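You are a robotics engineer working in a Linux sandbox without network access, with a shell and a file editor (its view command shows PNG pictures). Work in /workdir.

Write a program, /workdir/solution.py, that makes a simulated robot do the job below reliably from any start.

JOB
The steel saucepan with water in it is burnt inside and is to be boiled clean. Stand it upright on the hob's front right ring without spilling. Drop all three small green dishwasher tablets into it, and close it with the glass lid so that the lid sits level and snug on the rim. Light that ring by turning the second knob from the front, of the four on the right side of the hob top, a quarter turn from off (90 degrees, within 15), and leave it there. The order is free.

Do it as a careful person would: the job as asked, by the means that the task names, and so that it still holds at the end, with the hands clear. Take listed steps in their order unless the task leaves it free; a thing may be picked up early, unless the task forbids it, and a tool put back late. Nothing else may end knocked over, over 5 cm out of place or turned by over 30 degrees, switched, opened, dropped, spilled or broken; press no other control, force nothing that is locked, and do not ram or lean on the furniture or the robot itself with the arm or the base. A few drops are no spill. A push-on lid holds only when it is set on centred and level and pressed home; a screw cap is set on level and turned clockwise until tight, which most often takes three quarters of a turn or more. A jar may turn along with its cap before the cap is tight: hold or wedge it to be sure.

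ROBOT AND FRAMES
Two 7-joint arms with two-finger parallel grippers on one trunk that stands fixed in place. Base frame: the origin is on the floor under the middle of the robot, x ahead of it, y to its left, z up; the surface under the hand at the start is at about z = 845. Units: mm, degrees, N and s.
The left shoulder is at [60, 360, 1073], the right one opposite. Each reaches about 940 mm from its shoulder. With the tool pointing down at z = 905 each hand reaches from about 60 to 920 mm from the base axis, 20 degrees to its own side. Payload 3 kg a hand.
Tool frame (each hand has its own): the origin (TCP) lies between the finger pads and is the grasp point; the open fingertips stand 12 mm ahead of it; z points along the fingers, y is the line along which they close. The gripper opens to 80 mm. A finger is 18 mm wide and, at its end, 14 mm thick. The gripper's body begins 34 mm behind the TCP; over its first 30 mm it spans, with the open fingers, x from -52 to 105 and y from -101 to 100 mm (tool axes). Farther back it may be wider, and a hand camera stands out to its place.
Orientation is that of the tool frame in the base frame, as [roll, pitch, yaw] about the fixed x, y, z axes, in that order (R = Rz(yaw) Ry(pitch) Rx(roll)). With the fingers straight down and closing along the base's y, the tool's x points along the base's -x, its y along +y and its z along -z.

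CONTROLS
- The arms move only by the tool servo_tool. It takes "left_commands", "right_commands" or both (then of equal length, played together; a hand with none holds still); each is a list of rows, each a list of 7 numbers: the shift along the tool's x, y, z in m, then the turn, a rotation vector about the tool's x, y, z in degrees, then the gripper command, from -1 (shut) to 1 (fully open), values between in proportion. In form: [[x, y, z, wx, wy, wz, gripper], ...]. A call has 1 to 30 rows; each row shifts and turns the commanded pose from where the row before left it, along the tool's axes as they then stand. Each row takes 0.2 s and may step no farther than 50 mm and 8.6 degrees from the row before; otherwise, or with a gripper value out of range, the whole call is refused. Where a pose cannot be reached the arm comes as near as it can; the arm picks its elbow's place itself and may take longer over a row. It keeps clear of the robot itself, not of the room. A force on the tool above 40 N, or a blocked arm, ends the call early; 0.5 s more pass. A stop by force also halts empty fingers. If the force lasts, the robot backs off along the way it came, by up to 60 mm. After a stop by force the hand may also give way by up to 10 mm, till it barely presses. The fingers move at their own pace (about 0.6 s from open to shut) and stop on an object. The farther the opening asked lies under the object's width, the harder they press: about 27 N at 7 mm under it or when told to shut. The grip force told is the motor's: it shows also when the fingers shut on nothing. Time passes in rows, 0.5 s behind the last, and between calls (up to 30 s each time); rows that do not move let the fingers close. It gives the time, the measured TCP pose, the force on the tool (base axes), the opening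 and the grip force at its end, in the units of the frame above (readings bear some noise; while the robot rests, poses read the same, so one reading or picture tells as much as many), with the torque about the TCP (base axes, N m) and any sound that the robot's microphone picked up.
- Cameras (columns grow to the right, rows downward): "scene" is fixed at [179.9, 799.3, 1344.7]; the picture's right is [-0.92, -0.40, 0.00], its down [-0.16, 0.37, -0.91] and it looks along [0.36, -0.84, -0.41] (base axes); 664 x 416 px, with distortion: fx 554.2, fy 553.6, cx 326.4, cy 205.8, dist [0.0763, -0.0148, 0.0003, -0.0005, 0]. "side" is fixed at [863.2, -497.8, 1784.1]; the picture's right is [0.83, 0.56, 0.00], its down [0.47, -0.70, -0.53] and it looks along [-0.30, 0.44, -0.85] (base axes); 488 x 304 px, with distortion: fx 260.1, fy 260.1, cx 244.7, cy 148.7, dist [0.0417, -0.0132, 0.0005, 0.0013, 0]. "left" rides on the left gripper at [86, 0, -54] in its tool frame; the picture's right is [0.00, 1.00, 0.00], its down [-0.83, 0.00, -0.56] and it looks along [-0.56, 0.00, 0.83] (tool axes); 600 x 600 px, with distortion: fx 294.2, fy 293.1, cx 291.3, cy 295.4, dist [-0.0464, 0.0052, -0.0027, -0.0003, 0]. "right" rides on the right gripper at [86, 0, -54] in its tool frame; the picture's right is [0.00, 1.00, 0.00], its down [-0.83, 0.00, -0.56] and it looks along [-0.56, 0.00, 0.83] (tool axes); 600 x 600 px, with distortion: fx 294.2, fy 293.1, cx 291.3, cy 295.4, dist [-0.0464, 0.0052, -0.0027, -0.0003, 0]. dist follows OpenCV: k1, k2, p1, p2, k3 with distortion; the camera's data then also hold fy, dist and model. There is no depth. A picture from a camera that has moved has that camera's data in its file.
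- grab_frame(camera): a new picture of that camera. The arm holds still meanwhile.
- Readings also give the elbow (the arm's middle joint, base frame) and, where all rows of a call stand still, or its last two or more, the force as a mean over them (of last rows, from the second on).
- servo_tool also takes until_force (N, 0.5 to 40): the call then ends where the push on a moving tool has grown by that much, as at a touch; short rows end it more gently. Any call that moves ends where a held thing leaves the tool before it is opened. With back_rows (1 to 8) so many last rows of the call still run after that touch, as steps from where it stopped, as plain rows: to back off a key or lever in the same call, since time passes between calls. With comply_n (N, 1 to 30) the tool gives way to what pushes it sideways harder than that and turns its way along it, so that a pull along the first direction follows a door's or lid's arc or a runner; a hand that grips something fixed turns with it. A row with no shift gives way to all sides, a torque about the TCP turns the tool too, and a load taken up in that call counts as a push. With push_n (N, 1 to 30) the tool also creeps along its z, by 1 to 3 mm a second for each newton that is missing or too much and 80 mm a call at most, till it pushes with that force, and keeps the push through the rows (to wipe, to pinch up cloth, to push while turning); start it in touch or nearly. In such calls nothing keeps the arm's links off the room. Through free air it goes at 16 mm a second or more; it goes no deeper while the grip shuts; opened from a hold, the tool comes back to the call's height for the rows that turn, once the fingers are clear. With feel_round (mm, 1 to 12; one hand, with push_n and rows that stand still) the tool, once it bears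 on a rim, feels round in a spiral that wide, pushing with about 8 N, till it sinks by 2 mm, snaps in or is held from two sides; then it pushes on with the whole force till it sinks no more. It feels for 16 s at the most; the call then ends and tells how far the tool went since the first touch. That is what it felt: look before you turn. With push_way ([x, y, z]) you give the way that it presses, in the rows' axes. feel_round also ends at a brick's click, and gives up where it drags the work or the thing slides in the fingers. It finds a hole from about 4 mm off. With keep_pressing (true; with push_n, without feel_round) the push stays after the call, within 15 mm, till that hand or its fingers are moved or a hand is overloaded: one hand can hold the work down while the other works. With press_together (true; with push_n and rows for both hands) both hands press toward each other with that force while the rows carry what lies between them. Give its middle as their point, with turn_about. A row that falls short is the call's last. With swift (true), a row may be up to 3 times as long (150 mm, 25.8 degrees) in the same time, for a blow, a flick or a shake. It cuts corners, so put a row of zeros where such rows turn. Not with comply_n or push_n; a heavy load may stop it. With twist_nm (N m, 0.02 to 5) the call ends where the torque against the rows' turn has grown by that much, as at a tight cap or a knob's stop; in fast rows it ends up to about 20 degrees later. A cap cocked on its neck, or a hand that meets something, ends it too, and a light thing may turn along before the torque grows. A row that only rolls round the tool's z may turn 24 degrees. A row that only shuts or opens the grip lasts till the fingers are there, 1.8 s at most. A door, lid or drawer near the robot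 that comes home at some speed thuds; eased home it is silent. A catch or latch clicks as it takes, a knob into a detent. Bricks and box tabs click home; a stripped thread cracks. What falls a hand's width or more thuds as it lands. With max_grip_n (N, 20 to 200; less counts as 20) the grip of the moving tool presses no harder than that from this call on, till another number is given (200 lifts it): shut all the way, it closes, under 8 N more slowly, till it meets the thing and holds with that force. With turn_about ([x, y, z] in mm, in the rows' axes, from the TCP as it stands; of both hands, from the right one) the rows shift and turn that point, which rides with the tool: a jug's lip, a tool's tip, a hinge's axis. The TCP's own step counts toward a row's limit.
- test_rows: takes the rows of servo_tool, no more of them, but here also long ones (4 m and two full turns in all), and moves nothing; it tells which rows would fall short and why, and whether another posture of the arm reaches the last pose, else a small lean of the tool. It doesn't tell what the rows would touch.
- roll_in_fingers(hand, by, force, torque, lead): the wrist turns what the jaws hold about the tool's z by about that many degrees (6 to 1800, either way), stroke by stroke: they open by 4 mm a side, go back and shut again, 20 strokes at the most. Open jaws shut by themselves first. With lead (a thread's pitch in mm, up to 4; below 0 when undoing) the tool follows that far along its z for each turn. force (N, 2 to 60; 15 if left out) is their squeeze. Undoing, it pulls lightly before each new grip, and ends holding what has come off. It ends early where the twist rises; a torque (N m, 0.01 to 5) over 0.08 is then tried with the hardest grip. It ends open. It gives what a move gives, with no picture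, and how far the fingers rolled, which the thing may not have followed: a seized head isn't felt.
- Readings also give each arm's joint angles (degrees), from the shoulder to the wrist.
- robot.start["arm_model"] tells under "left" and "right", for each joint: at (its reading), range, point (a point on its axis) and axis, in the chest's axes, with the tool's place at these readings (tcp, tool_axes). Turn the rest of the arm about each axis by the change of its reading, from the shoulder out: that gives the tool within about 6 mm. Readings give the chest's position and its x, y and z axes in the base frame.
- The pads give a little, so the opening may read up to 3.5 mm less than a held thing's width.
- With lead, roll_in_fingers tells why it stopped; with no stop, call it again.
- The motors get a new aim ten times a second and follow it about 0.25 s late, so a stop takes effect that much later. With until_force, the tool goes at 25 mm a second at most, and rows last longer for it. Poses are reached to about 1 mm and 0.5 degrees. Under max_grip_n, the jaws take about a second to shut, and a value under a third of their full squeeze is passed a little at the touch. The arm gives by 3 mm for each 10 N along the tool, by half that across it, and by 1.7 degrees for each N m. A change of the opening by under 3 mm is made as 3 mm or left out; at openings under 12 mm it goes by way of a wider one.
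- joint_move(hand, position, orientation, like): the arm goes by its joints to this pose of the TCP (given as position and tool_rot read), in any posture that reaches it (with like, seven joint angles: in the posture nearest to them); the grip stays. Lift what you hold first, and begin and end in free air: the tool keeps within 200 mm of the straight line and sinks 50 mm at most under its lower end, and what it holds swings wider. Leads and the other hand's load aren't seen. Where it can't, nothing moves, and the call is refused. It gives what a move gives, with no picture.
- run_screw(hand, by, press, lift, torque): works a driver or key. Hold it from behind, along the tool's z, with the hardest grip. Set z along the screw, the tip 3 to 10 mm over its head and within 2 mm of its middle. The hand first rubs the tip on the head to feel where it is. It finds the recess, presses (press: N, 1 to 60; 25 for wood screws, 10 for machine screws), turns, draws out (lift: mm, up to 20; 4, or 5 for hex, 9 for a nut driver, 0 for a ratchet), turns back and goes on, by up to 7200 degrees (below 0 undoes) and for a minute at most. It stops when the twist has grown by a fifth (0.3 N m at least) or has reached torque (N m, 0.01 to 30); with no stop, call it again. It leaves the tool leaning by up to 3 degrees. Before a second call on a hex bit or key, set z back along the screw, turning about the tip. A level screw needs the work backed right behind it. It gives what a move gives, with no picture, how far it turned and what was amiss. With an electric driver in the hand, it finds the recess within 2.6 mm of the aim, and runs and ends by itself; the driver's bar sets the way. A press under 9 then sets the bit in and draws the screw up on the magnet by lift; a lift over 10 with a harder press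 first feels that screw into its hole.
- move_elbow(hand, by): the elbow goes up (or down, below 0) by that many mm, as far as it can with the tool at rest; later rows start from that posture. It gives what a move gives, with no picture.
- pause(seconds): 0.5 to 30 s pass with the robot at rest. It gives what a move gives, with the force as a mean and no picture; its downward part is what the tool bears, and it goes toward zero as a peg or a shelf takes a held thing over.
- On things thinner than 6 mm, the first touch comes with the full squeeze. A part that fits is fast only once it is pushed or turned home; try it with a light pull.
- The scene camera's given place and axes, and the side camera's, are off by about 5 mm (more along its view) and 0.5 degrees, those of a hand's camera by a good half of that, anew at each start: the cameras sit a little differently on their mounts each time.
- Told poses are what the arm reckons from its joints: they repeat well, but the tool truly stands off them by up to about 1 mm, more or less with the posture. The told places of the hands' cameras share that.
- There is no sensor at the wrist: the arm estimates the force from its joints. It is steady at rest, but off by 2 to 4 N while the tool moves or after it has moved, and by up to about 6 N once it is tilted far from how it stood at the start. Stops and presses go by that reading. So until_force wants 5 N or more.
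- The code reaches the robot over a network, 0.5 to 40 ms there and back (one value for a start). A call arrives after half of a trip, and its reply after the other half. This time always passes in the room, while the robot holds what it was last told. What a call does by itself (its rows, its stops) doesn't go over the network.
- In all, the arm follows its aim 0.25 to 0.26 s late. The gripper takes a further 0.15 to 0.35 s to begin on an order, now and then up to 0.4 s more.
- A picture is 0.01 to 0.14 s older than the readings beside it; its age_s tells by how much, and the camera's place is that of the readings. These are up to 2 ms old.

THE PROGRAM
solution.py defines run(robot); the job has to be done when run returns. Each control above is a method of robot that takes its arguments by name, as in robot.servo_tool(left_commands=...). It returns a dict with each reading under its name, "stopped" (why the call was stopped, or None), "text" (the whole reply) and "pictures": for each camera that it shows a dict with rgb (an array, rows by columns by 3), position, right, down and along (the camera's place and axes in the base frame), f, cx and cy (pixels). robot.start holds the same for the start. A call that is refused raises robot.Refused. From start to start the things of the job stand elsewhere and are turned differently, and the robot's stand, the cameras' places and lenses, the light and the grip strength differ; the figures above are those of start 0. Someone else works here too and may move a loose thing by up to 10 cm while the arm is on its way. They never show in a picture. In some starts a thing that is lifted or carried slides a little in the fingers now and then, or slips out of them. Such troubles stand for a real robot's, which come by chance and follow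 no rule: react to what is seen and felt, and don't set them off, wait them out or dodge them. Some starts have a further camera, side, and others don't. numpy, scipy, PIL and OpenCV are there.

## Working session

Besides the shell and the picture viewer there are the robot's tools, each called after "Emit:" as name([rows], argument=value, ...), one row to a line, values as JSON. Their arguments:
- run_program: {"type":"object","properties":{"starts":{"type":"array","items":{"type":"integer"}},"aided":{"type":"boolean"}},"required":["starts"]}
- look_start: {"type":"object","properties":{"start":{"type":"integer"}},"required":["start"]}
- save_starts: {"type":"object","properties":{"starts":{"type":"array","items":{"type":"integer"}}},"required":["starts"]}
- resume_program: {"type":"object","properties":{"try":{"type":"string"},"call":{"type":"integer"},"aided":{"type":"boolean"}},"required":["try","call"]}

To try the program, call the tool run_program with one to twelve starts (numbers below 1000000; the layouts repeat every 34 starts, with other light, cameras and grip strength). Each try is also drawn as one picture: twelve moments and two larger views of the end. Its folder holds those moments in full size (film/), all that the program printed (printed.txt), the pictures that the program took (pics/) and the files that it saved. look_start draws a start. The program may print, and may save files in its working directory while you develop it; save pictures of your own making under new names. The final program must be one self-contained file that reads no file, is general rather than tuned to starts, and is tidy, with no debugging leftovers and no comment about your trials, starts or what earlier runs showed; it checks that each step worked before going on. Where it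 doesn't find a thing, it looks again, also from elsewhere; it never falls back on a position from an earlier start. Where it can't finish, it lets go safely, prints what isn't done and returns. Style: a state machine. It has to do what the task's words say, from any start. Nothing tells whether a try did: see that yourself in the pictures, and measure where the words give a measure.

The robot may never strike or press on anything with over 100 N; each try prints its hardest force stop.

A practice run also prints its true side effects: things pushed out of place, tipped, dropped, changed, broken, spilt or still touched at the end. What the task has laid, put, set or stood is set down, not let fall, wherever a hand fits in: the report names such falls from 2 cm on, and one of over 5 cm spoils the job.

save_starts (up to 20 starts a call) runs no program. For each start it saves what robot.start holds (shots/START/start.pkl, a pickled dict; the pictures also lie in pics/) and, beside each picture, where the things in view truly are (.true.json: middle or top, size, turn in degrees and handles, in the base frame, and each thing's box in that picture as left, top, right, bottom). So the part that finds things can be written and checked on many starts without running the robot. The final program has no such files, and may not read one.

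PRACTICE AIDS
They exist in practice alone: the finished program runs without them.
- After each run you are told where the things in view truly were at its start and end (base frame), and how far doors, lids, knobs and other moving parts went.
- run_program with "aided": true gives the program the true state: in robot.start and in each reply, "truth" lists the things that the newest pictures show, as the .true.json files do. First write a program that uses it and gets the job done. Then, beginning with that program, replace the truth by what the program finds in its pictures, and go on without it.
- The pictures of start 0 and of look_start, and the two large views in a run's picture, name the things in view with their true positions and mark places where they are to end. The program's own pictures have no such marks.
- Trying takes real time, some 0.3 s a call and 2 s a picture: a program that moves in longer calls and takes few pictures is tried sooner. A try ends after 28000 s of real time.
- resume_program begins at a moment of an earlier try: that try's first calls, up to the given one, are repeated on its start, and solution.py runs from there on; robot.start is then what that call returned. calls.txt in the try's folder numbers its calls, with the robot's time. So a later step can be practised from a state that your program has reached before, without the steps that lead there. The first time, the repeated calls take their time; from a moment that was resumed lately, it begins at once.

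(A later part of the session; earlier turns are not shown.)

```bash
cd /workdir; cat dev/p3_find.py
```

```text
# ------------------------------------------------------------ finding things

@dataclass
class Pan:
    rim: np.ndarray                 # the middle of the rim
    yaw: float                      # the way the handle points

    def on_handle(self, distance):
        return self.rim + distance * unit(self.yaw) + (HANDLE_H - PAN_H) * UP

    def handle_gap(self, points):
        along = np.clip((points[..., :2] - self.rim[:2]) @ unit(self.yaw)[:2], 0, HANDLE_END)
        return gap_xy(points, self.rim + along[..., None] * unit(self.yaw))

    def hides(self, view, points):
        """Which of these points lie behind the pan or its handle in the view."""
        def ray_at(z):
            share = (z - points[..., 2:]) / (view.position[2] - points[..., 2:])
            return points + share * (view.position - points)
        body = [gap_xy(ray_at(self.rim[2] - depth), self.rim) < PAN_R + 6 for depth in (0, 30, 60, PAN_H)]
        return np.any(body, axis=0) | (self.handle_gap(ray_at(self.rim[2] - 6)) < 20)


@dataclass(eq=False)
class Tablet:
    top: np.ndarray
    yaw: float                      # the way its long side runs
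    green: bool                     # False if it shows its white underside


@dataclass
class Hob:
    ring: np.ndarray                # the front right ring, on top of the pan support
    knobs: np.ndarray               # the tops of the four knobs, from the front
    yaw: float                      # the way from its front to its back


def find_hob(views):
    """A row of four round knobs with a black burner cap beside the foremost, or None."""
    grid = Grid((350, -150), (1050, 650), 1.5)
    knobs = ndimage.maximum_filter(np.max([circle_score(v, grid, WORKTOP + KNOB_BASE_H, KNOB_R) for v in views], 0), 3)
    caps = {view: disc_score(view, grid, WORKTOP + BURNER_H, BURNER_R) for view in views}
    any_cap = ndimage.maximum_filter(np.max(list(caps.values()), 0), 9)
    rows = []
    for yaw in np.arange(-8.0, 8.1, 1.0):
        steps, aside = np.outer(np.arange(4) * KNOB_PITCH, unit(yaw)), BURNER_ASIDE * unit(yaw + 90)
        row = np.mean([grid.read(knobs, grid.xy + step[:2]) for step in steps], 0)
        first, score = grid.best(row * grid.read(any_cap, grid.xy + aside[:2]), WORKTOP + KNOB_TOP_H)
        rows.append((score, Hob(at_height(first + aside, WORKTOP + SUPPORT_H), first + steps, yaw)))
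    score, hob = max(rows, key=lambda row: row[0])
    near = gap_xy(grid.xy, hob.ring) < 15
    cap, plain = grid.best(np.max([caps[v] - gap_xy(v.position, hob.ring) / 1000 for v in views], 0) * near, hob.ring[2])
    return replace(hob, ring=(hob.ring + cap) / 2) if score > 0.22 and plain > 0.3 else None


def read_knob(view, top):
    """A hob knob seen from above: (middle of its top, the way its mark points), or None."""
    base = top + (KNOB_BASE_H - KNOB_TOP_H) * UP
    grid = Grid.around(top, 36, 0.5)
    centre, score = grid.best(circle_score(view, grid, base[2], KNOB_R) * (gap_xy(grid.xy, top) < 10), base[2])
    centre, radius, share = fit_circle(view, centre, KNOB_R)
    if share < 0.3 or abs(radius - KNOB_R) > 2:
        return None
    centre[2] = top[2]
    rgb, _ = view.sample(grid.points(top[2]))
    tone = cv2.GaussianBlur(np.log(rgb.mean(-1)), (0, 0), 1)
    out = gap_xy(grid.xy, centre)
    gx, gy = np.gradient(tone)
    bar = np.degrees(np.angle(-((gx + 1j * gy) ** 2)[out < 13].sum())) / 2
    mark, depth = grid.best((ndimage.median_filter(tone, 15) - tone) * (out > 8) * (out < 16.5), top[2])
    aside = wrap(bearing(mark - centre) - bar, 180)
    if depth < 0.25 or abs(aside) > 25:
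        return None
    return centre, bearing(mark - centre) - aside


def find_handle(view, rim, expected=None):
    """The way the handle points from this rim, and how plainly it shows."""
    yaws = np.arange(0, 360, 0.5) if expected is None else expected + np.arange(-30, 30, 0.5)
    along = np.linspace(112, 240, 33)
    half = np.interp(along, [112, 150, 240], [8.5, 9.5, 12.5])
    axis = rim + (HANDLE_H - PAN_H + 2) * UP + unit(yaws)[:, None] * along[:, None]

    def strip(offset):
        return view.sample(axis + unit(yaws + 90)[:, None] * offset[:, None])

    middle, seen = strip(0 * half)
    sides = []
    for side in (1, -1):
        inner, (outer, seen_outer) = strip(side * (half - 2.5))[0], strip(side * (half + 3))
        step = np.linalg.norm(np.log(inner + 10) - np.log(outer + 10), axis=-1)
        sides.append((np.clip(step / 0.6, 0, 1) * (1 - woodiness(inner)) * (1 - woodiness(middle))
                      * (0.5 + 0.5 * woodiness(outer)) * seen * seen_outer).mean(1))
    score = ndimage.gaussian_filter1d(np.sqrt(sides[0] * sides[1]), 1, mode="wrap")
    return wrap(yaws[score.argmax()]), score.max()


def find_rim(view, near, reach, share=0.58):
    """The middle of the pan's rim within `reach` of a guess, if this share of it shows, or None."""
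    grid = Grid.around(near, reach + PAN_R + 10, 1.5)
    hollow = 1 - ring_mean(woodiness(view.sample(grid.points(near[2]))[0]), grid, 45, 80)
    score = circle_score(view, grid, near[2], PAN_R) * hollow * (gap_xy(grid.xy, near) < reach)
    fits = [fit_circle(view, guess, PAN_R) for guess in grid.peaks(score, near[2], 8)]
    fits = [fit for fit in fits if abs(fit[1] - PAN_R) < 3 and fit[2] > share]
    return max(fits, key=lambda fit: fit[2] - 0.05 * abs(fit[1] - PAN_R))[0] if fits else None


def find_pan(views, ring):
    """The best of all steel rims of the pan's size with a long handle, on the worktop or the hob, or None."""
    places = (Grid((200, -850), (950, 200), 2.5), WORKTOP + PAN_H), (Grid.around(ring, 220, 2.5), ring[2] + PAN_H)
    found = []
    for view, (grid, z) in itertools.product(views, places):
        rgb, seen = view.sample(grid.points(z))
        hollow = ring_mean((1 - woodiness(rgb)) * seen, grid, 45, 80)
        rim, score = grid.best(circle_score(view, grid, z, PAN_R) * hollow, z)
        yaw, plain = max((find_handle(v, rim) for v in views), key=lambda handle: handle[1])
        found.append((score * plain, Pan(rim, yaw)))
    score, pan = max(found, key=lambda candidate: candidate[0])
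    return pan if score > 0.18 else None


def find_lid(views, places):
    """A black knob over the middle of a steel circle, in any of these places, each (middle, reach).

    Returns the point under the knob, at that place's level, on which the two best views agree, or None.
    """
    found = []
    for near, reach in places:
        grid = Grid.around(near, reach + LID_R + 10, 2.0)
        scores = [disc_score(view, grid, near[2] + LID_GRIP, LID_KNOB_R)
                  * (ndimage.maximum_filter(circle_score(view, grid, near[2], LID_R), 9) + 0.1) for view in views]
        agreed = np.sqrt(np.sort(np.maximum(scores, 0), axis=0)[-2:]).mean(0) ** 2
        found.append(grid.best(agreed * (gap_xy(grid.xy, near) < reach), near[2]))
    lid, score = max(found, key=lambda candidate: candidate[1])
    return lid if score > 0.15 else None


def find_band(view, knob, loosely=False):
    """The lid's steel band under a knob at about this place: (middle, normal), or None."""
    stages = [[(1, 0, 0), (3, 3, 0), (0, 0, 0.05)], [(0, 8, 0.05), (0, 2, 0.14), (0, 2, 0.25)]]
    if loosely:
        stages.append(itertools.product([0], (-28, -19, -10, 8, 15, 22), (0.02, 0.14)))
    fits = []
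    for stage in stages:
        for (aside, lower, slope), way in itertools.product(stage, unit(np.arange(0.0, 360.0, 60.0))):
            normal = (UP + slope * way) / np.hypot(1, slope)
            fits.append(fit_band(view, knob + aside * way - lower * UP - LID_GRIP * normal, normal, (GLASS_R, LID_R)))
        band, normal, share = max(fits, key=lambda fit: fit[2] + 0.035 * (tilt(fit[1]) < 1.5))
        if share > (0.62 if loosely else 0.45):
            break
    return (band, normal) if share > 0.3 else None


def wood_cells(view, grid, z):
    """Cells about as red and as bright as most of the wood in the picture."""
    def tones(rgb):
        return np.log(rgb[..., 0] / rgb[..., 1]), np.log(rgb[..., 1])
    picture = cv2.GaussianBlur(view.rgb, (0, 0), 1.2)
    usual = np.median(tones(picture[woodiness(picture) > 0.7]), axis=1)
    rgb, seen = view.sample(grid.points(z))
    red, light = tones(cv2.GaussianBlur(rgb, (0, 0), 0.5))
    return seen & (red > usual[0] - 0.18) & (light > usual[1] - 1.15)


def green_cells(view, grid, z):
    rgb, seen = view.sample(grid.points(z))
    rgb = cv2.GaussianBlur(rgb, (0, 0), 1 / grid.step)
    green = (greenness(rgb) > 0.06) & (rgb[..., 1] > 0.5 * np.median(view.rgb[..., 1]))
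    return ndimage.binary_opening(green & seen, iterations=round(3 / grid.step))


def count_in_pan(view, pan):
    """How many tablets lie in the pan: by their green, or by their outline where the white side is up."""
    grid, z = Grid.around(pan.rim, PAN_WALL_R, 1.0), pan.rim[2] - PAN_H + TABLET_H + 4
    to_wall = PAN_WALL_R - gap_xy(grid.xy, pan.rim)
    green = green_cells(view, grid, z) & (to_wall > 4)
    areas = np.bincount(ndimage.label(green)[0].ravel())[1:] / ((TABLET_W + 2) * (TABLET_L + 2))
    free = (to_wall > 15) & ~ndimage.binary_dilation(green, iterations=8)
    outlined = (block_score(view, grid, z, TABLET_L, TABLET_W) > 0.33) & free
    white = ndimage.label(ndimage.binary_dilation(outlined, iterations=8))[1]
    return int(np.maximum(np.rint(areas[areas > 0.08]), 1).sum()) + white


def find_tablets(view, grid, z, green):
    """Blocks of a tablet's size with their tops at about this height: green ones, or else white ones amid wood."""
    cells = greens = green_cells(view, grid, z)
    if not green:
        wood = wood_cells(view, grid, z)
        light = view.sample(grid.points(z))[0][..., 1] > 0.7 * np.median(view.rgb[..., 1])
        cells = ndimage.binary_opening(light & ~wood, iterations=3)
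    labels, tablets = ndimage.label(cells)[0], []
    for label, box in enumerate(ndimage.find_objects(labels), 1):
        blob = labels[box] == label
        middle, (a, b), angle = cv2.minAreaRect(grid.xy[box][blob].astype(np.float32))
        a, b, top = a + grid.step, b + grid.step, at_height(middle, z)
        if not (11 < min(a, b) < 40 and 22 < max(a, b) < 50 and blob.sum() * grid.step ** 2 > 0.7 * a * b):
            continue
        if green or (greens[box][blob].mean() < 0.7 and wood[abs(gap_xy(grid.xy, top) - 32) < 4].mean() > 0.6):
            tablets.append(Tablet(top, angle if a > b else angle + 90, green))
    return tablets
```

```bash
cd /workdir; cat dev/p4_arms.py dev/p5_plan.py
```

```text
# -------------------------------------------------------------------- arms

@dataclass
class Pose:
    """A hand pointing down, its camera behind it as seen along `yaw`; `lean` tips the fingers forward."""
    position: np.ndarray
    yaw: float
    lean: float = 0.0
    roll: float = 0.0

    @classmethod
    def of(cls, position, axes):
        yaw, pitch, roll = Rotation.from_matrix(axes * [-1, 1, -1]).as_euler("ZYX", degrees=True)
        return cls(np.array(position, float), yaw, -pitch, roll)

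    @classmethod
    def looking_at(cls, target, yaw, height, lean):
        """Has the target in the clear part of the picture; a lean of -20 sees it from straight above."""
        camera = target + height * (UP - np.tan(np.radians(lean + 20)) * unit(yaw))
        return cls(camera - cls(camera, yaw, lean).axes @ [86, 0, -54], yaw, lean)

    @property
    def axes(self):
        return Rotation.from_euler("ZYX", [self.yaw, -self.lean, self.roll], degrees=True).as_matrix() * [-1, 1, -1]

    def raised(self, by):
        return replace(self, position=self.position + by * UP)

    def no_lower_than(self, z):
        return self.raised(max(z - self.position[2], 0))


class Hand:
    """One arm with its gripper and camera."""

    def __init__(self, arms, side):
        self.arms, self.side = arms, side
        self.sign = 1 if side == "left" else -1
        self.shoulder = np.array(arms.reading["chest position"]) + [60, 360 * self.sign, 0]
        self.axes = self.measured_axes      # as commanded: the rows of a move count from these
        self.opening = 80.0
        self.took_from = None               # the pose in which it took what it holds
        self.camera = Camera()
        patches = [[(x, side * y, -18) for x in (8, 9, 10)] for side in (-1, 1) for y in (50, 52, 54)]
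        view = View(arms.reading["pictures"][side], self.camera, 0)
        grey = np.median(view.sample(self.pose.position + np.array(patches) @ self.axes.T)[0], axis=(0, 1))
        self.camera.white = grey / grey.mean()

    @property
    def measured_axes(self):
        return Rotation.from_euler("xyz", self.arms.reading[self.side + "_tool_rot"], degrees=True).as_matrix()

    @property
    def pose(self):
        return Pose.of(self.arms.reading[self.side + "_position"], self.axes)

    @property
    def gap(self):
        return self.arms.reading[self.side + "_finger_gap"]

    def wrist(self, pose):
        """The way of the fingers, the wrist's place from the shoulder and its twist from mid-range."""
        fingers = np.sin(np.radians(pose.lean)) * unit(pose.yaw) - np.cos(np.radians(pose.lean)) * UP
        place = pose.position - 207 * fingers - self.shoulder
        return fingers, place, wrap(pose.yaw - bearing(place) + 45 * self.sign)

    def turn(self, start, goal):
        """The change of yaw between two poses that stays within the wrist's range."""
        (_, here, twist_here), (_, there, twist_there) = self.wrist(start), self.wrist(goal)
        return twist_there + bearing(there) - twist_here - bearing(here)

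    def reaches(self, pose, spare=0.0):
        fingers, place, twist = self.wrist(pose)
        along = (place * fingers).sum(-1)
        stretch = np.hypot(along, np.linalg.norm(np.cross(place, fingers), axis=-1) - 88)
        return ((stretch < 695 - spare) & (abs(twist) < 150) & (gap_xy(place, UP) > 290 + spare)
                & (place[..., 0] > 215))

    def move(self, *poses, **options):
        return self.arms.move({self: poses}, **options)

    def travel(self, pose):
        """Go to a pose above everything that stands on the worktop."""
        cruise = self.arms.cruise
        self.move(self.pose.no_lower_than(cruise), pose.no_lower_than(cruise), pose)

    def set_fingers(self, opening):
        self.opening = opening
        self.arms.send({self: [[0, 0, 0, 0, 0, 0, opening / 40 - 1]]})

    def lower(self, pose):
        """Come down gently, feeling for anything in the way."""
        self.move(pose, step=10, touch=7)
        if self.pose.position[2] > pose.position[2] + 4:
            raise Trouble(f"the {self.side} hand met something on its way down")

    def straddle(self, pose, opening):
        """Bring the open fingers down on either side of a thing."""
        self.opening = opening
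        self.travel(pose.raised(45))
        self.lower(pose)

    def close_on(self, name, width, slack=5.0):
        self.set_fingers(0)
        self.check_grip(name, width, slack)

    def check_grip(self, name, width, slack=5.0):
        if abs(self.gap - width) > slack:
            raise Trouble(f"the {self.side} hand does not hold the {name}: its fingers are {self.gap:.0f} mm apart")

    def let_go(self, play=20.0):
        self.took_from = None
        self.set_fingers(min(self.gap + play, 80))

    def look(self):
        picture = self.arms.robot.grab_frame(camera=self.side)["pictures"][self.side]
        return View(picture, self.camera, self.gap if self.opening else 0)

    def look_at(self, target, yaw, height, lean=-10.0):
        """Take a picture from above a target, with the reachable yaw nearest to the given one."""
        poses = [Pose.looking_at(target, yaw + turn, height, lean) for turn in sorted(range(-165, 181, 15), key=abs)]
        pose = next((pose for pose in poses if self.reaches(pose)), None)
        if pose is None:
            raise Trouble(f"the {self.side} hand cannot look at {target.round()}")
        if self.took_from is None:
            self.opening = 80.0
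        self.travel(pose)
        return self.look()

    def park(self):
        """Wait high up on the arm's own side, and bring back an elbow that has wandered off."""
        pose = Pose(self.shoulder + [380, 190 * self.sign, 100], 0.0)
        if gap_xy(self.pose.position, pose.position) > 10:
            with suppress(OutOfReach):
                self.travel(pose)
        if abs(np.subtract(self.arms.reading[self.side + "_joint angles"], ELBOW_UP)).max() > 12:
            self.arms.order("joint_move", hand=self.side, position=pose.position.tolist(),
                            orientation=[180, 0, 180], like=ELBOW_UP)
            self.axes = self.measured_axes


class Arms:
    """Both hands, and the latest readings of the robot."""

    def __init__(self, robot):
        self.robot, self.reading = robot, robot.start
        self.cruise = CRUISE_LOW
        self.left, self.right = self.hands = Hand(self, "left"), Hand(self, "right")

    def other(self, hand):
        return self.left if hand is self.right else self.right

    def order(self, control, **arguments):
        """Give the robot an order; returns why it was stopped, if it was."""
        try:
            self.reading = getattr(self.robot, control)(**arguments)
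        except self.robot.Refused as refusal:
            raise Trouble(f"a move was refused: {refusal}") from refusal
        return self.reading["stopped"]

    def send(self, rows, **options):
        commands = {hand.side + "_commands": np.array(rows[hand], float).tolist() for hand in rows}
        return self.order("servo_tool", **commands, **options)

    @staticmethod
    def glide(hands, starts, goals, step):
        """The poses on the way; two hands move as one rigid body."""
        changes = [np.array([hand.turn(a, b), b.lean - a.lean, b.roll - a.roll])
                   for hand, a, b in zip(hands, starts, goals)]
        length = max(max(np.linalg.norm(b.position - a.position), 6 * np.linalg.norm(change))
                     for a, b, change in zip(starts, goals, changes))
        here, there = (np.mean([pose.position for pose in poses], axis=0) for poses in (starts, goals))
        for t in np.linspace(0, 1, int(np.ceil((length - 0.1) / step)) + 1)[1:]:
            arms = [(1 - t) * spin(a.position - here, t * change[0]) + t * spin(b.position - there, (t - 1) * change[0])
                    for a, b, change in zip(starts, goals, changes)]
            yield [Pose(here + t * (there - here) + arm, *([a.yaw, a.lean, a.roll] + t * change))
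                   for a, arm, change in zip(starts, arms, changes)]

    def play(self, paths, step, options):
        """Send the rows that take the hands through their poses; returns why they were stopped, if they were."""
        hands = list(paths)
        stages = [[hand.pose for hand in hands]]
        for goals in zip(*paths.values()):
            stages += self.glide(hands, stages[-1], goals, step)
        rows = {hand: [[*(a.axes.T @ (b.position - a.position) / 1000),
                        *Rotation.from_matrix(a.axes.T @ b.axes).as_rotvec(degrees=True), hand.opening / 40 - 1]
                       for a, b in zip(poses, poses[1:])] for hand, poses in zip(hands, zip(*stages))}
        stopped = None
        for first in range(0, len(stages) - 1, 30):
            stopped = stopped or self.send({hand: rows[hand][first:first + 30] for hand in hands}, **options)
        for hand, goal in zip(hands, stages[-1]):
            astray = np.degrees(Rotation.from_matrix(goal.axes.T @ hand.measured_axes).magnitude())
            hand.axes = hand.measured_axes if astray > (1 if hand.opening > 50 else 2) else goal.axes
        return stopped

    def move(self, paths, step=46.0, touch=None):
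        """Take the hands through their poses, `step` mm a row. True if a touch of `touch` N ended it."""
        for _ in range(2):
            stopped = self.play(paths, step, {"until_force": touch} if touch else {})
            if stopped and not touch:
                raise Trouble(stopped)
            paths = {hand: poses[-1:] for hand, poses in paths.items()}
            short = [hand for hand, (goal,) in paths.items() if np.linalg.norm(hand.pose.position - goal.position) > 8]
            if stopped or not short:
                return bool(stopped)
        raise OutOfReach(f"the {short[0].side} hand fell short of {paths[short[0]][0].position.round()}")

    def set_down(self, poses, lift, touch=6):
        """Bring what the hands hold to `lift` above these poses and lower it until it bears."""
        self.move({hand: [hand.pose.no_lower_than(pose.position[2] + lift), pose.raised(lift), pose.raised(25)]
                   for hand, pose in poses.items()}, step=16)
        return self.move({hand: [pose.raised(-10)] for hand, pose in poses.items()}, step=4, touch=touch)


# ---------------------------------------------------------------- planning

class Scene:
    """The things of the job, and a map of the worktop round them."""

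    def __init__(self, hob, pan, lid, trivet):
        self.hob, self.pan, self.lid, self.trivet = hob, pan, lid, trivet
        self.tablets = []
        self.grid = Grid((130, -900), (1000, 520), 2.5)
        self.bare = np.zeros(self.grid.shape, bool)
        self.steepness = np.zeros(self.grid.shape)

    @property
    def pan_on_hob(self):
        return self.pan.rim[2] > WORKTOP + PAN_H + SUPPORT_H / 2

    def add_view(self, view):
        """Each cell of the map is taken from the view that sees it most steeply, a newer one first."""
        points = self.grid.points(WORKTOP)
        seen, hidden = view.sample(points)[1], self.pan.hides(view, points)
        steepness = (view.position[2] - WORKTOP) / np.linalg.norm(points - view.position, axis=-1)
        newer = seen & ~hidden & (steepness > self.steepness - 0.04)
        tablets = ndimage.binary_dilation(green_cells(view, self.grid, WORKTOP), iterations=4)
        self.bare[newer] = (wood_cells(view, self.grid, WORKTOP) | tablets)[newer]
        self.steepness[newer] = steepness[newer]
        beside_pan = gap_xy(points, self.pan.rim) < PAN_R + 20
        self.bare |= beside_pan & hidden & (self.steepness == 0)

    def add_tablets(self, views, near, reach, green):
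        """Enter the tablets of one colour outside the pan, each as the steepest view shows it; returns those seen."""
        grid = Grid.around(near, reach + 30, 1.0)
        sightings = [(gap_xy(tablet.top, view.position), tablet) for view in views
                     for tablet in find_tablets(view, grid, WORKTOP + TABLET_H, green)
                     if gap_xy(tablet.top, near) < reach and not self.pan.hides(view, tablet.top)
                     and (green or gap_xy(tablet.top, self.lid) > LID_R)]
        found = []
        for _, tablet in sorted(sightings, key=lambda sighting: sighting[0]):
            if all(gap_xy(tablet.top, other.top) > 25 for other in found):
                found.append(tablet)
                self.bare |= (gap_xy(self.grid.xy, tablet.top) < 28) & (not green)
        self.tablets = found + [old for old in self.tablets if all(gap_xy(old.top, t.top) > 25 for t in found)]
        return found

    def floor(self):
        """The cells in front of the worktop's edge."""
        top = ndimage.binary_opening(self.bare, iterations=3)
        return ndimage.binary_dilation(~np.maximum.accumulate(top, axis=0), iterations=4)

    def heights(self, lid=True, skip=None):
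        """How high things stand over each cell; what is not known counts as tall."""
        xy, hob = self.grid.xy, self.hob
        back, left = ((xy - hob.ring[:2]) @ unit(hob.yaw + turn)[:2] for turn in (0, 90))
        clutter = ndimage.binary_opening(~self.bare & ~self.floor(), np.ones((2, 2)))
        clutter &= (gap_xy(xy, self.pan.rim) > PAN_R + 8) & (self.pan.handle_gap(xy) > 20)
        bulky = ndimage.binary_dilation(ndimage.binary_opening(clutter, iterations=3), iterations=12)
        layers = [clutter * np.select([left > -250, gap_xy(xy, self.trivet) < 160, bulky], [12, 22, 250], 12),
                  ((back > -120) & (left > -112)) * SUPPORT_H]
        layers += [(gap_xy(xy, knob) < KNOB_R + 2) * KNOB_TOP_H for knob in hob.knobs]
        layers += [(gap_xy(xy, t.top) < 20) * TABLET_H for t in self.tablets if t is not skip]
        if lid:
            dome = np.interp(gap_xy(xy, self.lid), [LID_KNOB_R, LID_KNOB_R + 3, LID_R], [48, 24, 0])
            layers.append((gap_xy(xy, self.lid) < LID_R + 2) * (dome + self.lid[2] - WORKTOP))
        return np.max(layers, axis=0)

    def clearance(self, near, **left_out):
        """A function that tells how far a hand in a pose near this place stays from everything."""
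        local, levels = Grid.around(near, 220, 4.0), np.arange(2, 260, 4.0)
        heights = self.grid.read(ndimage.maximum_filter(self.heights(**left_out), 2), local.xy)
        pan = (gap_xy(local.xy, self.pan.rim) < PAN_R + 2) | (self.pan.handle_gap(local.xy) < 14)
        heights = np.maximum(heights, pan * (self.pan.rim[2] - WORKTOP + 4))
        room = ndimage.distance_transform_edt(heights[..., None] < levels, sampling=4.0) - 2

        def measure(pose, opening):
            cells = (pose.position + hand_outline(opening) @ pose.axes.T - [*local.low, WORKTOP + 2]) / 4
            return ndimage.map_coordinates(room, cells.T, order=1, mode="nearest").min()
        return measure


def hand_outline(opening):
    """Points on the outside of the fingers, the gripper's body and the camera, in the tool's axes."""
    fingers = [(x, side * (opening / 2 + y), z) for x in (-9, 0, 9) for side in (-1, 1)
               for y, z in ((0, 12), (14, 12), (18, -4), (24, -20))]
    body = itertools.product(np.linspace(-52, 52, 7), np.linspace(-101, 101, 13), (-34, -60, -90, -120))
    camera = itertools.product((70, 88, 105), (-30, -10, 10, 30), (-34, -70))
    return np.array([*fingers, *body, *camera], float)


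@dataclass
class Grasp:
    hand: Hand
    pose: Pose
    opening: float


def drop_poses(pan, count):
    """Over a place in the pan of its own for each tablet, the fingers opening along the wall."""
    way = pan.yaw + 120 * count
    return [Pose(pan.rim + 36 * unit(way) - 18 * UP, way + turn) for turn in (0, 180)]


def plan_tablet_grasp(scene, hands, tablet, count):
    """The plainest grasp with room round it, by a hand that also reaches the pan, or None."""
    room = scene.clearance(tablet.top, skip=tablet)
    options = []
    for turn, skew, lean in itertools.product((0, 90, 180, 270), (0, -12, 12), (0, -12, 12, -22, 20, -30)):
        width, length = (TABLET_L, TABLET_W) if turn % 180 else (TABLET_W, TABLET_L)
        middle = Pose(at_height(tablet.top, WORKTOP + 15 + abs(lean) / 12), tablet.yaw + turn + skew, lean)
        for hand in hands:
            if not (hand.reaches(middle) and hand.reaches(middle.raised(150))
                    and any(hand.reaches(drop.raised(70)) for drop in drop_poses(scene.pan, count))):
                continue
            for play, shift in itertools.product((20, 11), (0, -length / 6, length / 6)):
                pose = replace(middle, position=middle.position + shift * unit(middle.yaw))
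                opening = width + play + length * np.sin(np.radians(abs(skew)))
                spare = room(pose, opening)
                awkward = width / 5 + abs(lean) / 6 + abs(skew) / 3 + abs(shift) / 2 + abs(hand.wrist(pose)[2]) / 100
                if spare > 1.5:
                    options.append((5 * np.log(min(spare, 15)) + play / 4 - awkward, Grasp(hand, pose, opening)))
    return max(options, key=lambda option: option[0])[1] if options else None


def plan_lid_grasp(scene, hand):
    room = scene.clearance(scene.lid, lid=False)
    poses = [Pose(scene.lid + LID_GRIP * UP, yaw, lean) for yaw in range(-180, 180, 15) for lean in (0, 8, 15)]
    poses = [pose for pose in poses if hand.reaches(pose, 10) and hand.reaches(pose.raised(150)) and room(pose, 70) > 5]
    if not poses:
        raise Trouble("no hand fits round the lid's knob")
    return max(poses, key=lambda pose: min(room(pose, 70), 25) - pose.lean - abs(hand.wrist(pose)[2]) / 20)


def lifting_grips(arms, pan):
    """One hand alone cannot keep the pan level: the right takes the handle, the left the rim opposite."""
    return {arms.left: Pose(pan.rim - 81 * unit(pan.yaw) - 16 * UP, pan.yaw + 90, 20.0),
            arms.right: Pose(pan.on_handle(190) - 2 * UP, pan.yaw + 180)}


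def can_lift(arms, pan, spare=0.0):
    fit = abs(wrap(pan.yaw + 105)) < 45 - spare / 2
    for hand, grip in lifting_grips(arms, pan).items():
        fit = fit & hand.reaches(grip, spare) & hand.reaches(grip.raised(100), spare)
    return fit


def sliding_grip(pan, turn):
    return Pose(pan.on_handle(140) - 2 * UP, pan.yaw + turn)


def plan_slide(scene, arms):
    """The places of the pan on its cheapest way over the bare worktop to where both hands reach it."""
    shifts = np.arange(-20, 21) * 15.0
    x, y, turn = np.meshgrid(shifts, shifts, np.arange(36) * 10.0, indexing="ij")
    pans, cell = Pan(scene.pan.rim + np.stack([x, y, 0 * x], -1), scene.pan.yaw + turn), (20, 20, 0)
    grid, heights = scene.grid, scene.heights()
    for_foot = ndimage.distance_transform_edt((heights == 0) & ~scene.floor(), sampling=grid.step)
    for_handle = ndimage.distance_transform_edt(heights < 50, sampling=grid.step)
    room = np.min([grid.read(for_foot, pans.rim) - PAN_WALL_R]
                  + [grid.read(for_handle, pans.on_handle(u)) - 16 for u in range(105, 266, 20)], axis=0)
    usable = (room > min(room[cell], 10) - 3) & (x > shifts[0]) & (y > shifts[0])
    usable &= arms.right.reaches(sliding_grip(pans, 0)) | arms.right.reaches(sliding_grip(pans, 180))
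    toll = np.where(usable, (np.clip(40 - room, 0, None) / 12) ** 2, 1e6)
    crowding = sum(np.clip(PAN_R + 110 - gap_xy(pans.rim, tablet.top), 0, None) for tablet in scene.tablets)
    ends = cost = np.where(can_lift(arms, pans, 25), 4 * toll + crowding, 1e6)
    strides = np.linalg.norm(np.indices((3, 3, 3)) - 1, axis=0)
    for _ in range(60):
        cost = np.minimum(cost, ndimage.grey_erosion(cost, structure=-strides, mode="wrap") + toll)
    if cost[cell] >= 1e6:
        raise Trouble("there is no free way to slide the pan within reach of both hands")
    way = [scene.pan]
    strides[1, 1, 1] = 1e6
    while cost[cell] < ends[cell]:
        around = [(index + np.arange(-1, 2)) % size for index, size in zip(cell, cost.shape)]
        best = np.unravel_index(np.argmin(cost[np.ix_(*around)] + strides), strides.shape)
        cell = tuple(indices[k] for indices, k in zip(around, best))
        way.append(Pan(pans.rim[cell], pans.yaw[cell]))
    return way


def longest_stroke(hand, way):
    """The hand's poses along as much of the way as its wrist allows in one grip."""
    def stroke(turn):
        poses = []
        for pan in way:
            pose = sliding_grip(pan, turn)
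            if not hand.reaches(pose) or (poses and abs(hand.turn(poses[-1], pose)) > 30):
                break
            poses.append(pose)
        return poses
    return max(stroke(180), stroke(0), key=len)
```

```bash
cd /workdir; cat dev/p6_job.py; cat dev/dbg.py; cat dev/f3.py; cat dev/st.py
```

```text
# ----------------------------------------------------------- state machine

class Job:
    """Each state is a method that does one step, checks it and returns the next state."""

    MAX_STEPS, MAX_TROUBLES = 60, 5

    def __init__(self, robot):
        self.arms = Arms(robot)
        self.scene = None
        self.surveys = self.searches = 0
        self.cramped = []                   # tablets that no hand fits round while the pan stands where it does
        self.knob_off = None                # the way the knob's mark points at off
        self.lid_tries = 0
        self.in_pan = 0
        self.lit = self.on_ring = self.closed = False

    def run(self):
        state, troubles = self.survey, Counter()
        for _ in range(self.MAX_STEPS):
            try:
                state = state()
            except Trouble as trouble:
                print(f"{state.__name__}: {trouble}")
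                troubles[state.__name__] += 1
                if troubles[state.__name__] == self.MAX_TROUBLES:
                    break
                state = self.recover
            if state is None:
                break
        self.finish()

    # ---- looking and choosing

    def look_round(self):
        """Pictures of the whole worktop, each time from somewhat other places."""
        left, right = self.arms.hands
        shift = 45 * unit(140.0 * self.surveys) * (self.surveys > 0) + WORKTOP * UP
        self.surveys += 1
        views = []
        for hand, looks in ((left, [(570, 290, 0, 385, -10), (540, 20, 45, 330, -20), (580, 60, -125, 360, -10)]),
                            (right, [(430, -110, 0, 385, -20), (450, -430, 15, 385, -20),
                                     (650, -480, 90, 385, -10), (650, -230, 150, 385, -10)])):
            self.arms.other(hand).park()
            views += [hand.look_at(shift + [x, y, 0], yaw, height, lean) for x, y, yaw, height, lean in looks]
        return views

    def survey(self):
        """Find all things of the job and map the worktop round them."""
        views, old = self.look_round(), self.scene
        if old is None:
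            calibrate(views, [hand.camera for hand in self.arms.hands], WORKTOP)
        hob = old.hob if old else find_hob(views)
        if hob is None:
            raise Trouble("the hob is not to be seen")
        lid = find_lid(views, [(at_height(hob.knobs[1], WORKTOP + LID_REST) + 150 * unit(hob.yaw - 90), 260)])
        if lid is None and self.on_ring:
            return self.search_lid
        if lid is None and old is None:
            raise Trouble("the lid is not to be seen")
        pan = find_pan(views, hob.ring)
        if pan is None:
            raise Trouble("the saucepan is not to be seen")
        scene = self.scene = Scene(hob, pan, old.lid if lid is None else lid, old.trivet if old else lid)
        for view in views:
            scene.add_view(view)
        shown = count_in_pan(min(views, key=lambda view: gap_xy(view.position, pan.rim)), pan)
        for green in (True, False):
            if green or shown + len(scene.tablets) < 3:
                scene.add_tablets(views, hob.ring + 450 * unit(hob.yaw - 95), 480, green)
        self.in_pan = int(np.clip(3 - len(scene.tablets), 0, max(shown, self.in_pan)))
        self.cramped, self.on_ring = [], False
        self.arms.cruise = CRUISE_HIGH if scene.pan_on_hob else CRUISE_LOW
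        return self.check_pan if scene.pan_on_hob else self.choose

    def look_at_pan(self, hand, yaw):
        """Measure the pan anew, following it if it was moved."""
        scene = self.scene
        for turn in (0, 45, -45):
            view = hand.look_at(scene.pan.on_handle(70), yaw + turn, WORKTOP + 385 - scene.pan.rim[2])
            rim = find_rim(view, scene.pan.rim, 130)
            if rim is None:
                continue
            way, plain = find_handle(view, rim)
            moved = gap_xy(rim, scene.pan.rim) > 40 or abs(wrap(way - scene.pan.yaw)) > 25
            scene.pan = Pan(rim, way if plain > 0.2 else scene.pan.yaw)
            if plain > 0.2 and not moved:
                return view
        raise Trouble("the saucepan is not where it stood")

    def choose(self):
        scene = self.scene
        if self.in_pan < 3 and scene.tablets:
            return self.fetch_tablet if any(t not in self.cramped for t in scene.tablets) else self.slide_pan
        if self.in_pan < 3 and self.searches < 3:
            self.searches += 1
            return self.survey
        if not scene.pan_on_hob and not can_lift(self.arms, scene.pan):
            return self.slide_pan
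        if not self.lit:
            return self.light_ring
        if not self.on_ring:
            return self.carry_pan
        return None if self.closed else self.fetch_lid

    # ---- tablets

    def fetch_tablet(self):
        scene, arms = self.scene, self.arms
        tablet = max((t for t in scene.tablets if t not in self.cramped),
                     key=lambda t: (t.green, gap_xy(t.top, scene.pan.rim)))
        grasp = plan_tablet_grasp(scene, arms.hands, tablet, self.in_pan)
        hand, yaw = (grasp.hand, grasp.pose.yaw) if grasp else (arms.left if scene.pan_on_hob else arms.right, 0.0)
        arms.other(hand).park()
        view = hand.look_at(tablet.top, yaw, arms.cruise + 70 - tablet.top[2], -15)
        scene.tablets.remove(tablet)
        scene.add_view(view)
        found = scene.add_tablets([view], tablet.top, 130, tablet.green)
        seen = min(found, key=lambda t: gap_xy(t.top, tablet.top), default=None)
        if seen is None or gap_xy(seen.top, tablet.top) > 25:
            return self.choose
        grasp = plan_tablet_grasp(scene, [hand], seen, self.in_pan)
        if grasp is None:
            self.cramped.append(seen)
            return self.choose
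        hand.straddle(grasp.pose, grasp.opening)
        hand.close_on("tablet", *TABLET_GRIP)
        hand.took_from = grasp.pose
        scene.tablets.remove(seen)
        hand.move(grasp.pose.raised(30), step=15)
        hand.check_grip("tablet", *TABLET_GRIP)
        return self.drop_tablet

    def drop_tablet(self):
        scene = self.scene
        hand = next(hand for hand in self.arms.hands if hand.took_from)
        poses = [pose for pose in drop_poses(scene.pan, self.in_pan) if hand.reaches(pose.raised(70))]
        if not poses:
            raise Trouble(f"the {hand.side} hand does not reach into the pan")
        drop = min(poses, key=lambda pose: abs(hand.turn(hand.pose, pose)))
        hand.travel(drop.raised(75))
        rim = find_rim(hand.look(), scene.pan.rim, 30, 0.33)
        if rim is None or gap_xy(rim, scene.pan.rim) > 9:
            before = scene.pan
            self.look_at_pan(hand, drop.yaw)
            drop.position += scene.pan.rim - before.rim
            hand.travel(drop.raised(75))
        hand.move(drop.raised(35))
        hand.lower(drop)
        hand.check_grip("tablet", *TABLET_GRIP)
        hand.let_go(12)
        self.in_pan += 1
        hand.move(drop.raised(75))
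        return self.choose if self.in_pan < 3 else self.check_tablets

    def check_tablets(self):
        """Count them in the pan; where some do not show there, make sure that none lies outside."""
        hand = self.arms.left if self.scene.pan_on_hob else self.arms.right
        self.arms.other(hand).park()
        view = self.look_at_pan(hand, hand.pose.yaw)
        if not self.scene.pan_on_hob:
            self.scene.add_view(view)
        return self.choose if count_in_pan(view, self.scene.pan) >= 3 else self.survey

    # ---- pan

    def slide_pan(self):
        """Slide and turn the pan by its handle to where both hands reach it, clear of any tablet."""
        scene, hand = self.scene, self.arms.right
        if scene.pan_on_hob:
            raise Trouble("no hand fits round the tablets that are left")
        self.arms.left.park()
        scene.add_view(self.look_at_pan(hand, scene.pan.yaw + 180))
        way = plan_slide(scene, self.arms)
        stroke = longest_stroke(hand, way)
        if len(stroke) < 2:
            raise Trouble("sliding the pan does not help")
        hand.straddle(stroke[0], 56)
        hand.close_on("pan's handle", 21)
        if hand.move(*stroke[1:], step=8, touch=20):
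            raise Trouble("the pan met something")
        hand.check_grip("pan's handle", 21)
        hand.let_go(35)
        hand.move(hand.pose.raised(60))
        scene.pan, self.cramped = way[len(stroke) - 1], []
        self.look_at_pan(hand, hand.pose.yaw)
        return self.choose

    def carry_pan(self):
        """Both hands lift the pan over the lid and the knobs. If one loses it, the nearer place takes it."""
        scene, arms = self.scene, self.arms
        left, right = arms.hands
        viewer = left if scene.pan_on_hob else right
        arms.other(viewer).park()
        self.look_at_pan(viewer, scene.pan.yaw + 180)
        if not can_lift(arms, scene.pan):
            return self.slide_pan
        goal = Pan(scene.hob.ring + PAN_H * UP, scene.hob.yaw - 125)
        grips, ends = lifting_grips(arms, scene.pan), lifting_grips(arms, goal)
        left.park()
        right.straddle(grips[right], 56)
        left.straddle(grips[left], 40)
        left.close_on("pan's rim", 6, 4)
        right.close_on("pan's handle", 23)
        arms.cruise = CRUISE_HIGH
        try:
            arms.move({hand: [grip.raised(20)] for hand, grip in grips.items()}, step=5)
            left.check_grip("pan's rim", 6, 4)
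            right.check_grip("pan's handle", 23)
            if not arms.set_down(ends, 52):
                raise Trouble("the pan does not bear on the hob")
        except Trouble:
            nearer = min(grips, ends, key=lambda poses: gap_xy(poses[left].position, left.pose.position))
            lift = max(left.pose.position[2] - nearer[left].position[2], 25)
            places = {hand: pose.raised(0 if hand.gap > 2.5 else 60) for hand, pose in nearer.items()}
            arms.set_down(places, lift, touch=12)
            raise
        scene.pan = goal
        left.let_go(34)
        right.let_go(32)
        arms.move({hand: [hand.pose.raised(110)] for hand in arms.hands})
        return self.check_pan

    def check_pan(self):
        """Measure the rim from straight above, which is also what the lid needs."""
        scene, hand = self.scene, self.arms.left
        self.arms.right.park()
        rim = find_rim(hand.look_at(scene.pan.rim, -75, 215, -20), scene.pan.rim, 110)
        if rim is None:
            raise Trouble("the saucepan does not show on the hob")
        scene.pan.rim = rim
        self.on_ring = gap_xy(rim, scene.hob.ring) < 15
        return self.choose

    # ---- knob

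    def turn_knob(self, angle):
        """Bring the second knob to this angle from off, reading its mark before and after."""
        hand, top = self.arms.left, self.scene.hob.knobs[1]
        self.arms.right.park()
        for attempt in range(4):
            knob = read_knob(hand.look_at(top, self.scene.hob.yaw - 60 + 30 * attempt, 190, -20), top)
            if knob is None:
                continue
            middle, mark = knob
            if self.knob_off is None:
                self.knob_off = mark
            missing = wrap(self.knob_off + angle - mark)
            if abs(missing) < 5:
                return
            grip = Pose(at_height(middle, WORKTOP + 35), mark + 180)
            hand.straddle(grip, 32)
            hand.set_fingers(15)
            hand.close_on("knob", 11, 4)
            hand.move(replace(hand.pose, yaw=grip.yaw + missing), step=30)
            hand.let_go()
            hand.move(hand.pose.raised(60))
        raise Trouble("the knob does not stand as it should")

    def light_ring(self):
        self.turn_knob(90)
        self.lit = True
        return self.choose

    # ---- lid

    def search_lid(self):
        """It is not on the worktop: look for it on the hob and on the pan."""
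        scene, hand = self.scene, self.arms.left
        self.arms.right.park()
        on_pan, on_hob = scene.pan.rim + 2 * LID_SEAT * UP, (scene.hob.ring + scene.hob.knobs[1]) / 2 + 20 * UP
        views = [hand.look_at(place, yaw, WORKTOP + 385 - place[2], lean)
                 for place in (on_pan, on_hob) for yaw, lean in ((-60, -20), (0, -10))]
        lid = find_lid(views, [(on_pan, 130), (on_hob, 300)])
        if lid is None:
            raise Trouble("the lid is not to be seen")
        scene.lid = lid
        return self.fetch_lid

    def fetch_lid(self):
        """Find the lid's knob from above, then, from just over it, how high and how level the lid lies."""
        scene, hand = self.scene, self.arms.left
        self.arms.right.park()
        view = hand.look_at(scene.lid, plan_lid_grasp(scene, hand).yaw, 230, -15)
        lid = find_lid([view], [(scene.lid, 130)])
        if lid is None:
            raise Trouble("the lid is not where it lay")
        moved, scene.lid = gap_xy(lid, scene.lid) > 40, lid
        if moved:
            return self.fetch_lid
        hand.travel(plan_lid_grasp(scene, hand).raised(55))
        found = find_band(hand.look(), lid + LID_GRIP * UP, loosely=True)
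        if found is None:
            return self.fetch_lid
        band, normal = found
        scene.lid = band + LID_GRIP * (normal - UP)
        grasp = plan_lid_grasp(scene, hand)
        hand.opening = 70.0
        hand.move(grasp.raised(45))
        hand.lower(grasp)
        hand.close_on("lid's knob", 2 * LID_KNOB_R)
        hand.took_from = replace(grasp, position=scene.trivet + LID_GRIP * UP)
        hand.move(grasp.raised(30), step=15)
        return self.place_lid

    def place_lid(self):
        """See how the lid hangs in the fingers and, through its glass, the rim; then lower it level into that."""
        scene, hand = self.scene, self.arms.left
        yaw = -75.0 + 40 * (self.lid_tries % 3)
        self.lid_tries += 1
        hand.travel(Pose(scene.pan.rim + 145 * UP - 45 * unit(yaw), yaw, hand.took_from.lean))
        hand.check_grip("lid's knob", 2 * LID_KNOB_R)
        view = hand.look()
        held, rim = find_band(view, hand.pose.position), find_rim(view, scene.pan.rim, 20, 0.45)
        if held is None or rim is None:
            raise Trouble("the lid or the rim under it does not show")
        band, normal = held
        scene.pan.rim = (rim + scene.pan.rim) / 2 if gap_xy(rim, scene.pan.rim) < 3 else rim
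        level = Rotation.from_rotvec(np.cross(normal, UP)).as_matrix()
        pose = Pose.of(scene.pan.rim + LID_SEAT * UP + level @ (hand.pose.position - band), level @ hand.axes)
        hand.move(pose.raised(40), pose.raised(12), step=20)
        hand.check_grip("lid's knob", 2 * LID_KNOB_R)
        if not hand.move(pose.raised(-10), step=4, touch=7):
            raise Trouble("the lid does not come to bear on the rim")
        hand.let_go(30)
        scene.lid = scene.pan.rim + LID_SEAT * UP
        return self.check_lid

    def check_lid(self):
        """A lid that has not dropped into the rim lies aslant."""
        scene, hand = self.scene, self.arms.left
        found = find_band(hand.look(), hand.pose.position)
        if found is not None:
            scene.lid, normal = found
            self.closed = tilt(normal) < 1.5 and abs(scene.lid[2] - scene.pan.rim[2] - LID_SEAT) < 4
        hand.move(hand.pose.raised(60))
        return self.choose

    # ---- endings

    def free_hands(self):
        """Put back whatever is held, and take the hands up."""
        for hand in self.arms.hands:
            place, hand.took_from = hand.took_from, None
            try:
                if place and hand.gap > 2.5:
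                    self.arms.set_down({hand: place}, 110)
            finally:
                if hand.opening == 0:
                    hand.let_go(30)
        for hand in self.arms.hands:
            with suppress(OutOfReach):
                hand.move(hand.pose.no_lower_than(self.arms.cruise))

    def recover(self):
        self.free_hands()
        for hand in self.arms.hands:
            hand.park()
        return self.survey

    def finish(self):
        try:
            self.free_hands()
            if self.knob_off is not None and not self.scene.pan_on_hob:
                self.lit = False
                self.turn_knob(0)
            for hand in self.arms.hands:
                hand.park()
        except Trouble as trouble:
            print(f"finish: {trouble}")
        steps = {"three tablets in the pan": self.in_pan >= 3, "pan on the ring": self.on_ring,
                 "ring lit": self.lit, "lid on": self.closed}
        missing = [step for step, done in steps.items() if not done]
        print("Not done: " + ", ".join(missing) if missing else "The job is done.")


def run(robot):
    Job(robot).run()


# ===== development shim
np.set_printoptions(precision=1, suppress=True, linewidth=200)
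def _log(*a):
    with open('log.txt','a') as f: print(*a,file=f)
def _wrap_fn(name):
    f=globals()[name]
    def g(*a,**k):
        r=f(*a,**k); 
        if name=='plan_tablet_grasp' and r: _log('    ',name,r.hand.side,r.pose,r.opening)
        elif name=='find_band' and r: _log('    ',name,r[0],'rel',r[0]-a[1],np.degrees(r[1][:2]),round(fit_band(a[0],*r,(GLASS_R,LID_R))[2],2))
        elif name=='find_rim' and r is not None: _log('    ',name,r,np.round(fit_circle(a[0],r,PAN_R)[1:],2).tolist())
        elif name=='plan_slide': _log('    ',name,len(r),r[-1])
        else: _log('    ',name,r)
        return r
    globals()[name]=g
for _n in 'calibrate find_hob find_pan find_lid find_rim read_knob count_in_pan plan_tablet_grasp plan_slide find_band'.split(): _wrap_fn(_n)
def _wrap_state(name):
    f=getattr(Job,name)
    def g(self,*a):
        _log('==',name,self.arms.reading['time'])
        try: r=f(self,*a)
        except Trouble as t: _log('   TROUBLE',t); raise
        if name=='survey' and self.scene: _log('    ',self.scene.tablets,[h.camera.error for h in self.arms.hands])
        if name=='look_at_pan': _log('    ',self.scene.pan)
        return r
    g.__name__=name; setattr(Job,name,g)
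for _n in [n for n in vars(Job) if callable(getattr(Job,n)) and n not in ('__init__','run','choose')]: _wrap_state(_n)
class _R:
    def __init__(s,r): s.r=r; s.start=r.start; s.Refused=r.Refused; s.n=0
    def __getattr__(s,name):
        def call(**k):
            o=getattr(s.r,name)(**k); s.n+=1
            hs=[h for h in ('left','right') if h+'_commands' in k or k.get('hand')==h]
            if name=='grab_frame': _log(f'  {s.n} pic',k['camera'])
            for h in hs:
                if h+'_position' in o: _log(f'  {s.n} {h[0]} n{len(k.get(h+"_commands",[]))} t{o["time"]}',o[h+'_position'],o[h+'_tool_rot'],'F',o[h+'_contact_force'],'gap',o[h+'_finger_gap'],'q',[round(x) for x in o[h+'_joint angles']],o['stopped'] or '',*[l for l in o['text'].split('\n') if 'sound' in l or 'hear' in l or 'feel' in l])
            return o
        return call
def run(robot):
    Job(_R(robot)).run()
import copy
def _things(robot,names=('dishwasher tablet',)):
    return [(t['name'],t['centre'],t.get('tilt')) for t in robot.grab_frame(camera='scene')['truth'] if t['name'] in names]
def _resume(job):
    orig=job.survey
    def first(): job.survey=orig; return job.choose
    job.survey=first; job.run()
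def _tumble(job,robot):
    spots=[t.top.copy() for t in job.scene.tablets]
    for k in range(3):
        if not job.scene.tablets: break
        if job.fetch_tablet()!=job.drop_tablet: continue
        h=next(h for h in job.arms.hands if h.took_from); g=h.took_from
        p=g.position+[25,0,0]
        try: h.move(g.raised(200),Pose(at_height(p,WORKTOP+(215,190,170)[k]),g.yaw,(48,-40,55)[k]))
        except Trouble as t: _log('T',t)
        h.let_go(30); h.move(g.raised(230))
    _log('FAULT now',_things(robot)); job.recover(); job.run()
def _shift(job,robot,dpan,dtab,dlid):
    sc=job.scene; arms=job.arms; old=(copy.deepcopy(sc.pan),list(sc.tablets))
    if job.fetch_tablet()==job.drop_tablet:
        h=next(h for h in arms.hands if h.took_from); g=h.took_from
        arms.set_down({h:replace(g,position=g.position+dtab)},120); h.let_go(15); h.move(h.pose.raised(100)); h.park()
    h=arms.right; arms.left.park(); g=sliding_grip(sc.pan,180 if h.reaches(sliding_grip(sc.pan,180)) else 0)
    h.straddle(g,56); h.set_fingers(0); h.move(replace(g,position=g.position+dpan),step=8); h.let_go(35); h.move(h.pose.raised(80)); h.park()
    h=arms.left; g=plan_lid_grasp(sc,h); h.straddle(g,70); h.set_fingers(0); arms.set_down({h:replace(g,position=g.position+dlid)},30,); h.let_go(30); h.move(h.pose.raised(80))
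    sc.pan,sc.tablets=old
    _log('FAULT now',_things(robot,('dishwasher tablet','saucepan','saucepan lid'))); _resume(job)
def run(robot):
    job=Job(_R(robot)); job.survey(); ring=job.scene.hob.ring; pan=job.scene.pan
    if abs(wrap(pan.yaw+90))>30: return _tumble(job,robot)
    if ring[1]<270: return _shift(job,robot,np.array([-20.,-80,0]),np.array([0.,-90,0]),np.array([0.,-90,-12]))
    _shift(job,robot,np.array([70.,-50,0]),np.array([30.,-80,0]),np.array([-60.,-50,-8]))
import sys,re,glob
ab={'survey':'S','fetch_tablet':'t','drop_tablet':'d','check_tablets':'C','look_at_pan':'.','slide_pan':'SL','light_ring':'K','turn_knob':'','carry_pan':'P','check_pan':'p','fetch_lid':'L','place_lid':'l','check_lid':'c','finish':'F','look_round':'','search_lid':'SRCH','free_hands':'','recover':'!R'}
for d in sorted(sum((glob.glob(f'/workdir/runs/{p}*') for p in sys.argv[1:]),[])):
    log=open(d+'/log.txt').read().split('\n')
    print(d.split('/')[-1].ljust(14),' '.join(filter(None,(ab.get(l.split()[1],l.split()[1]) for l in log if l.startswith('==')))),
      '| in',[int(l.split()[-1]) for l in log if 'count_in_pan' in l],'| rim',[l.split(',')[-1].strip(' ]') if 'None' not in l else None for l in log if 'find_rim' in l].__str__().replace("'",''))
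    for l in log:
        if 'TROUBLE' in l or 'FAULT' in l or ('heard' in l and 'click' not in l): print('      ',l[:260])
```

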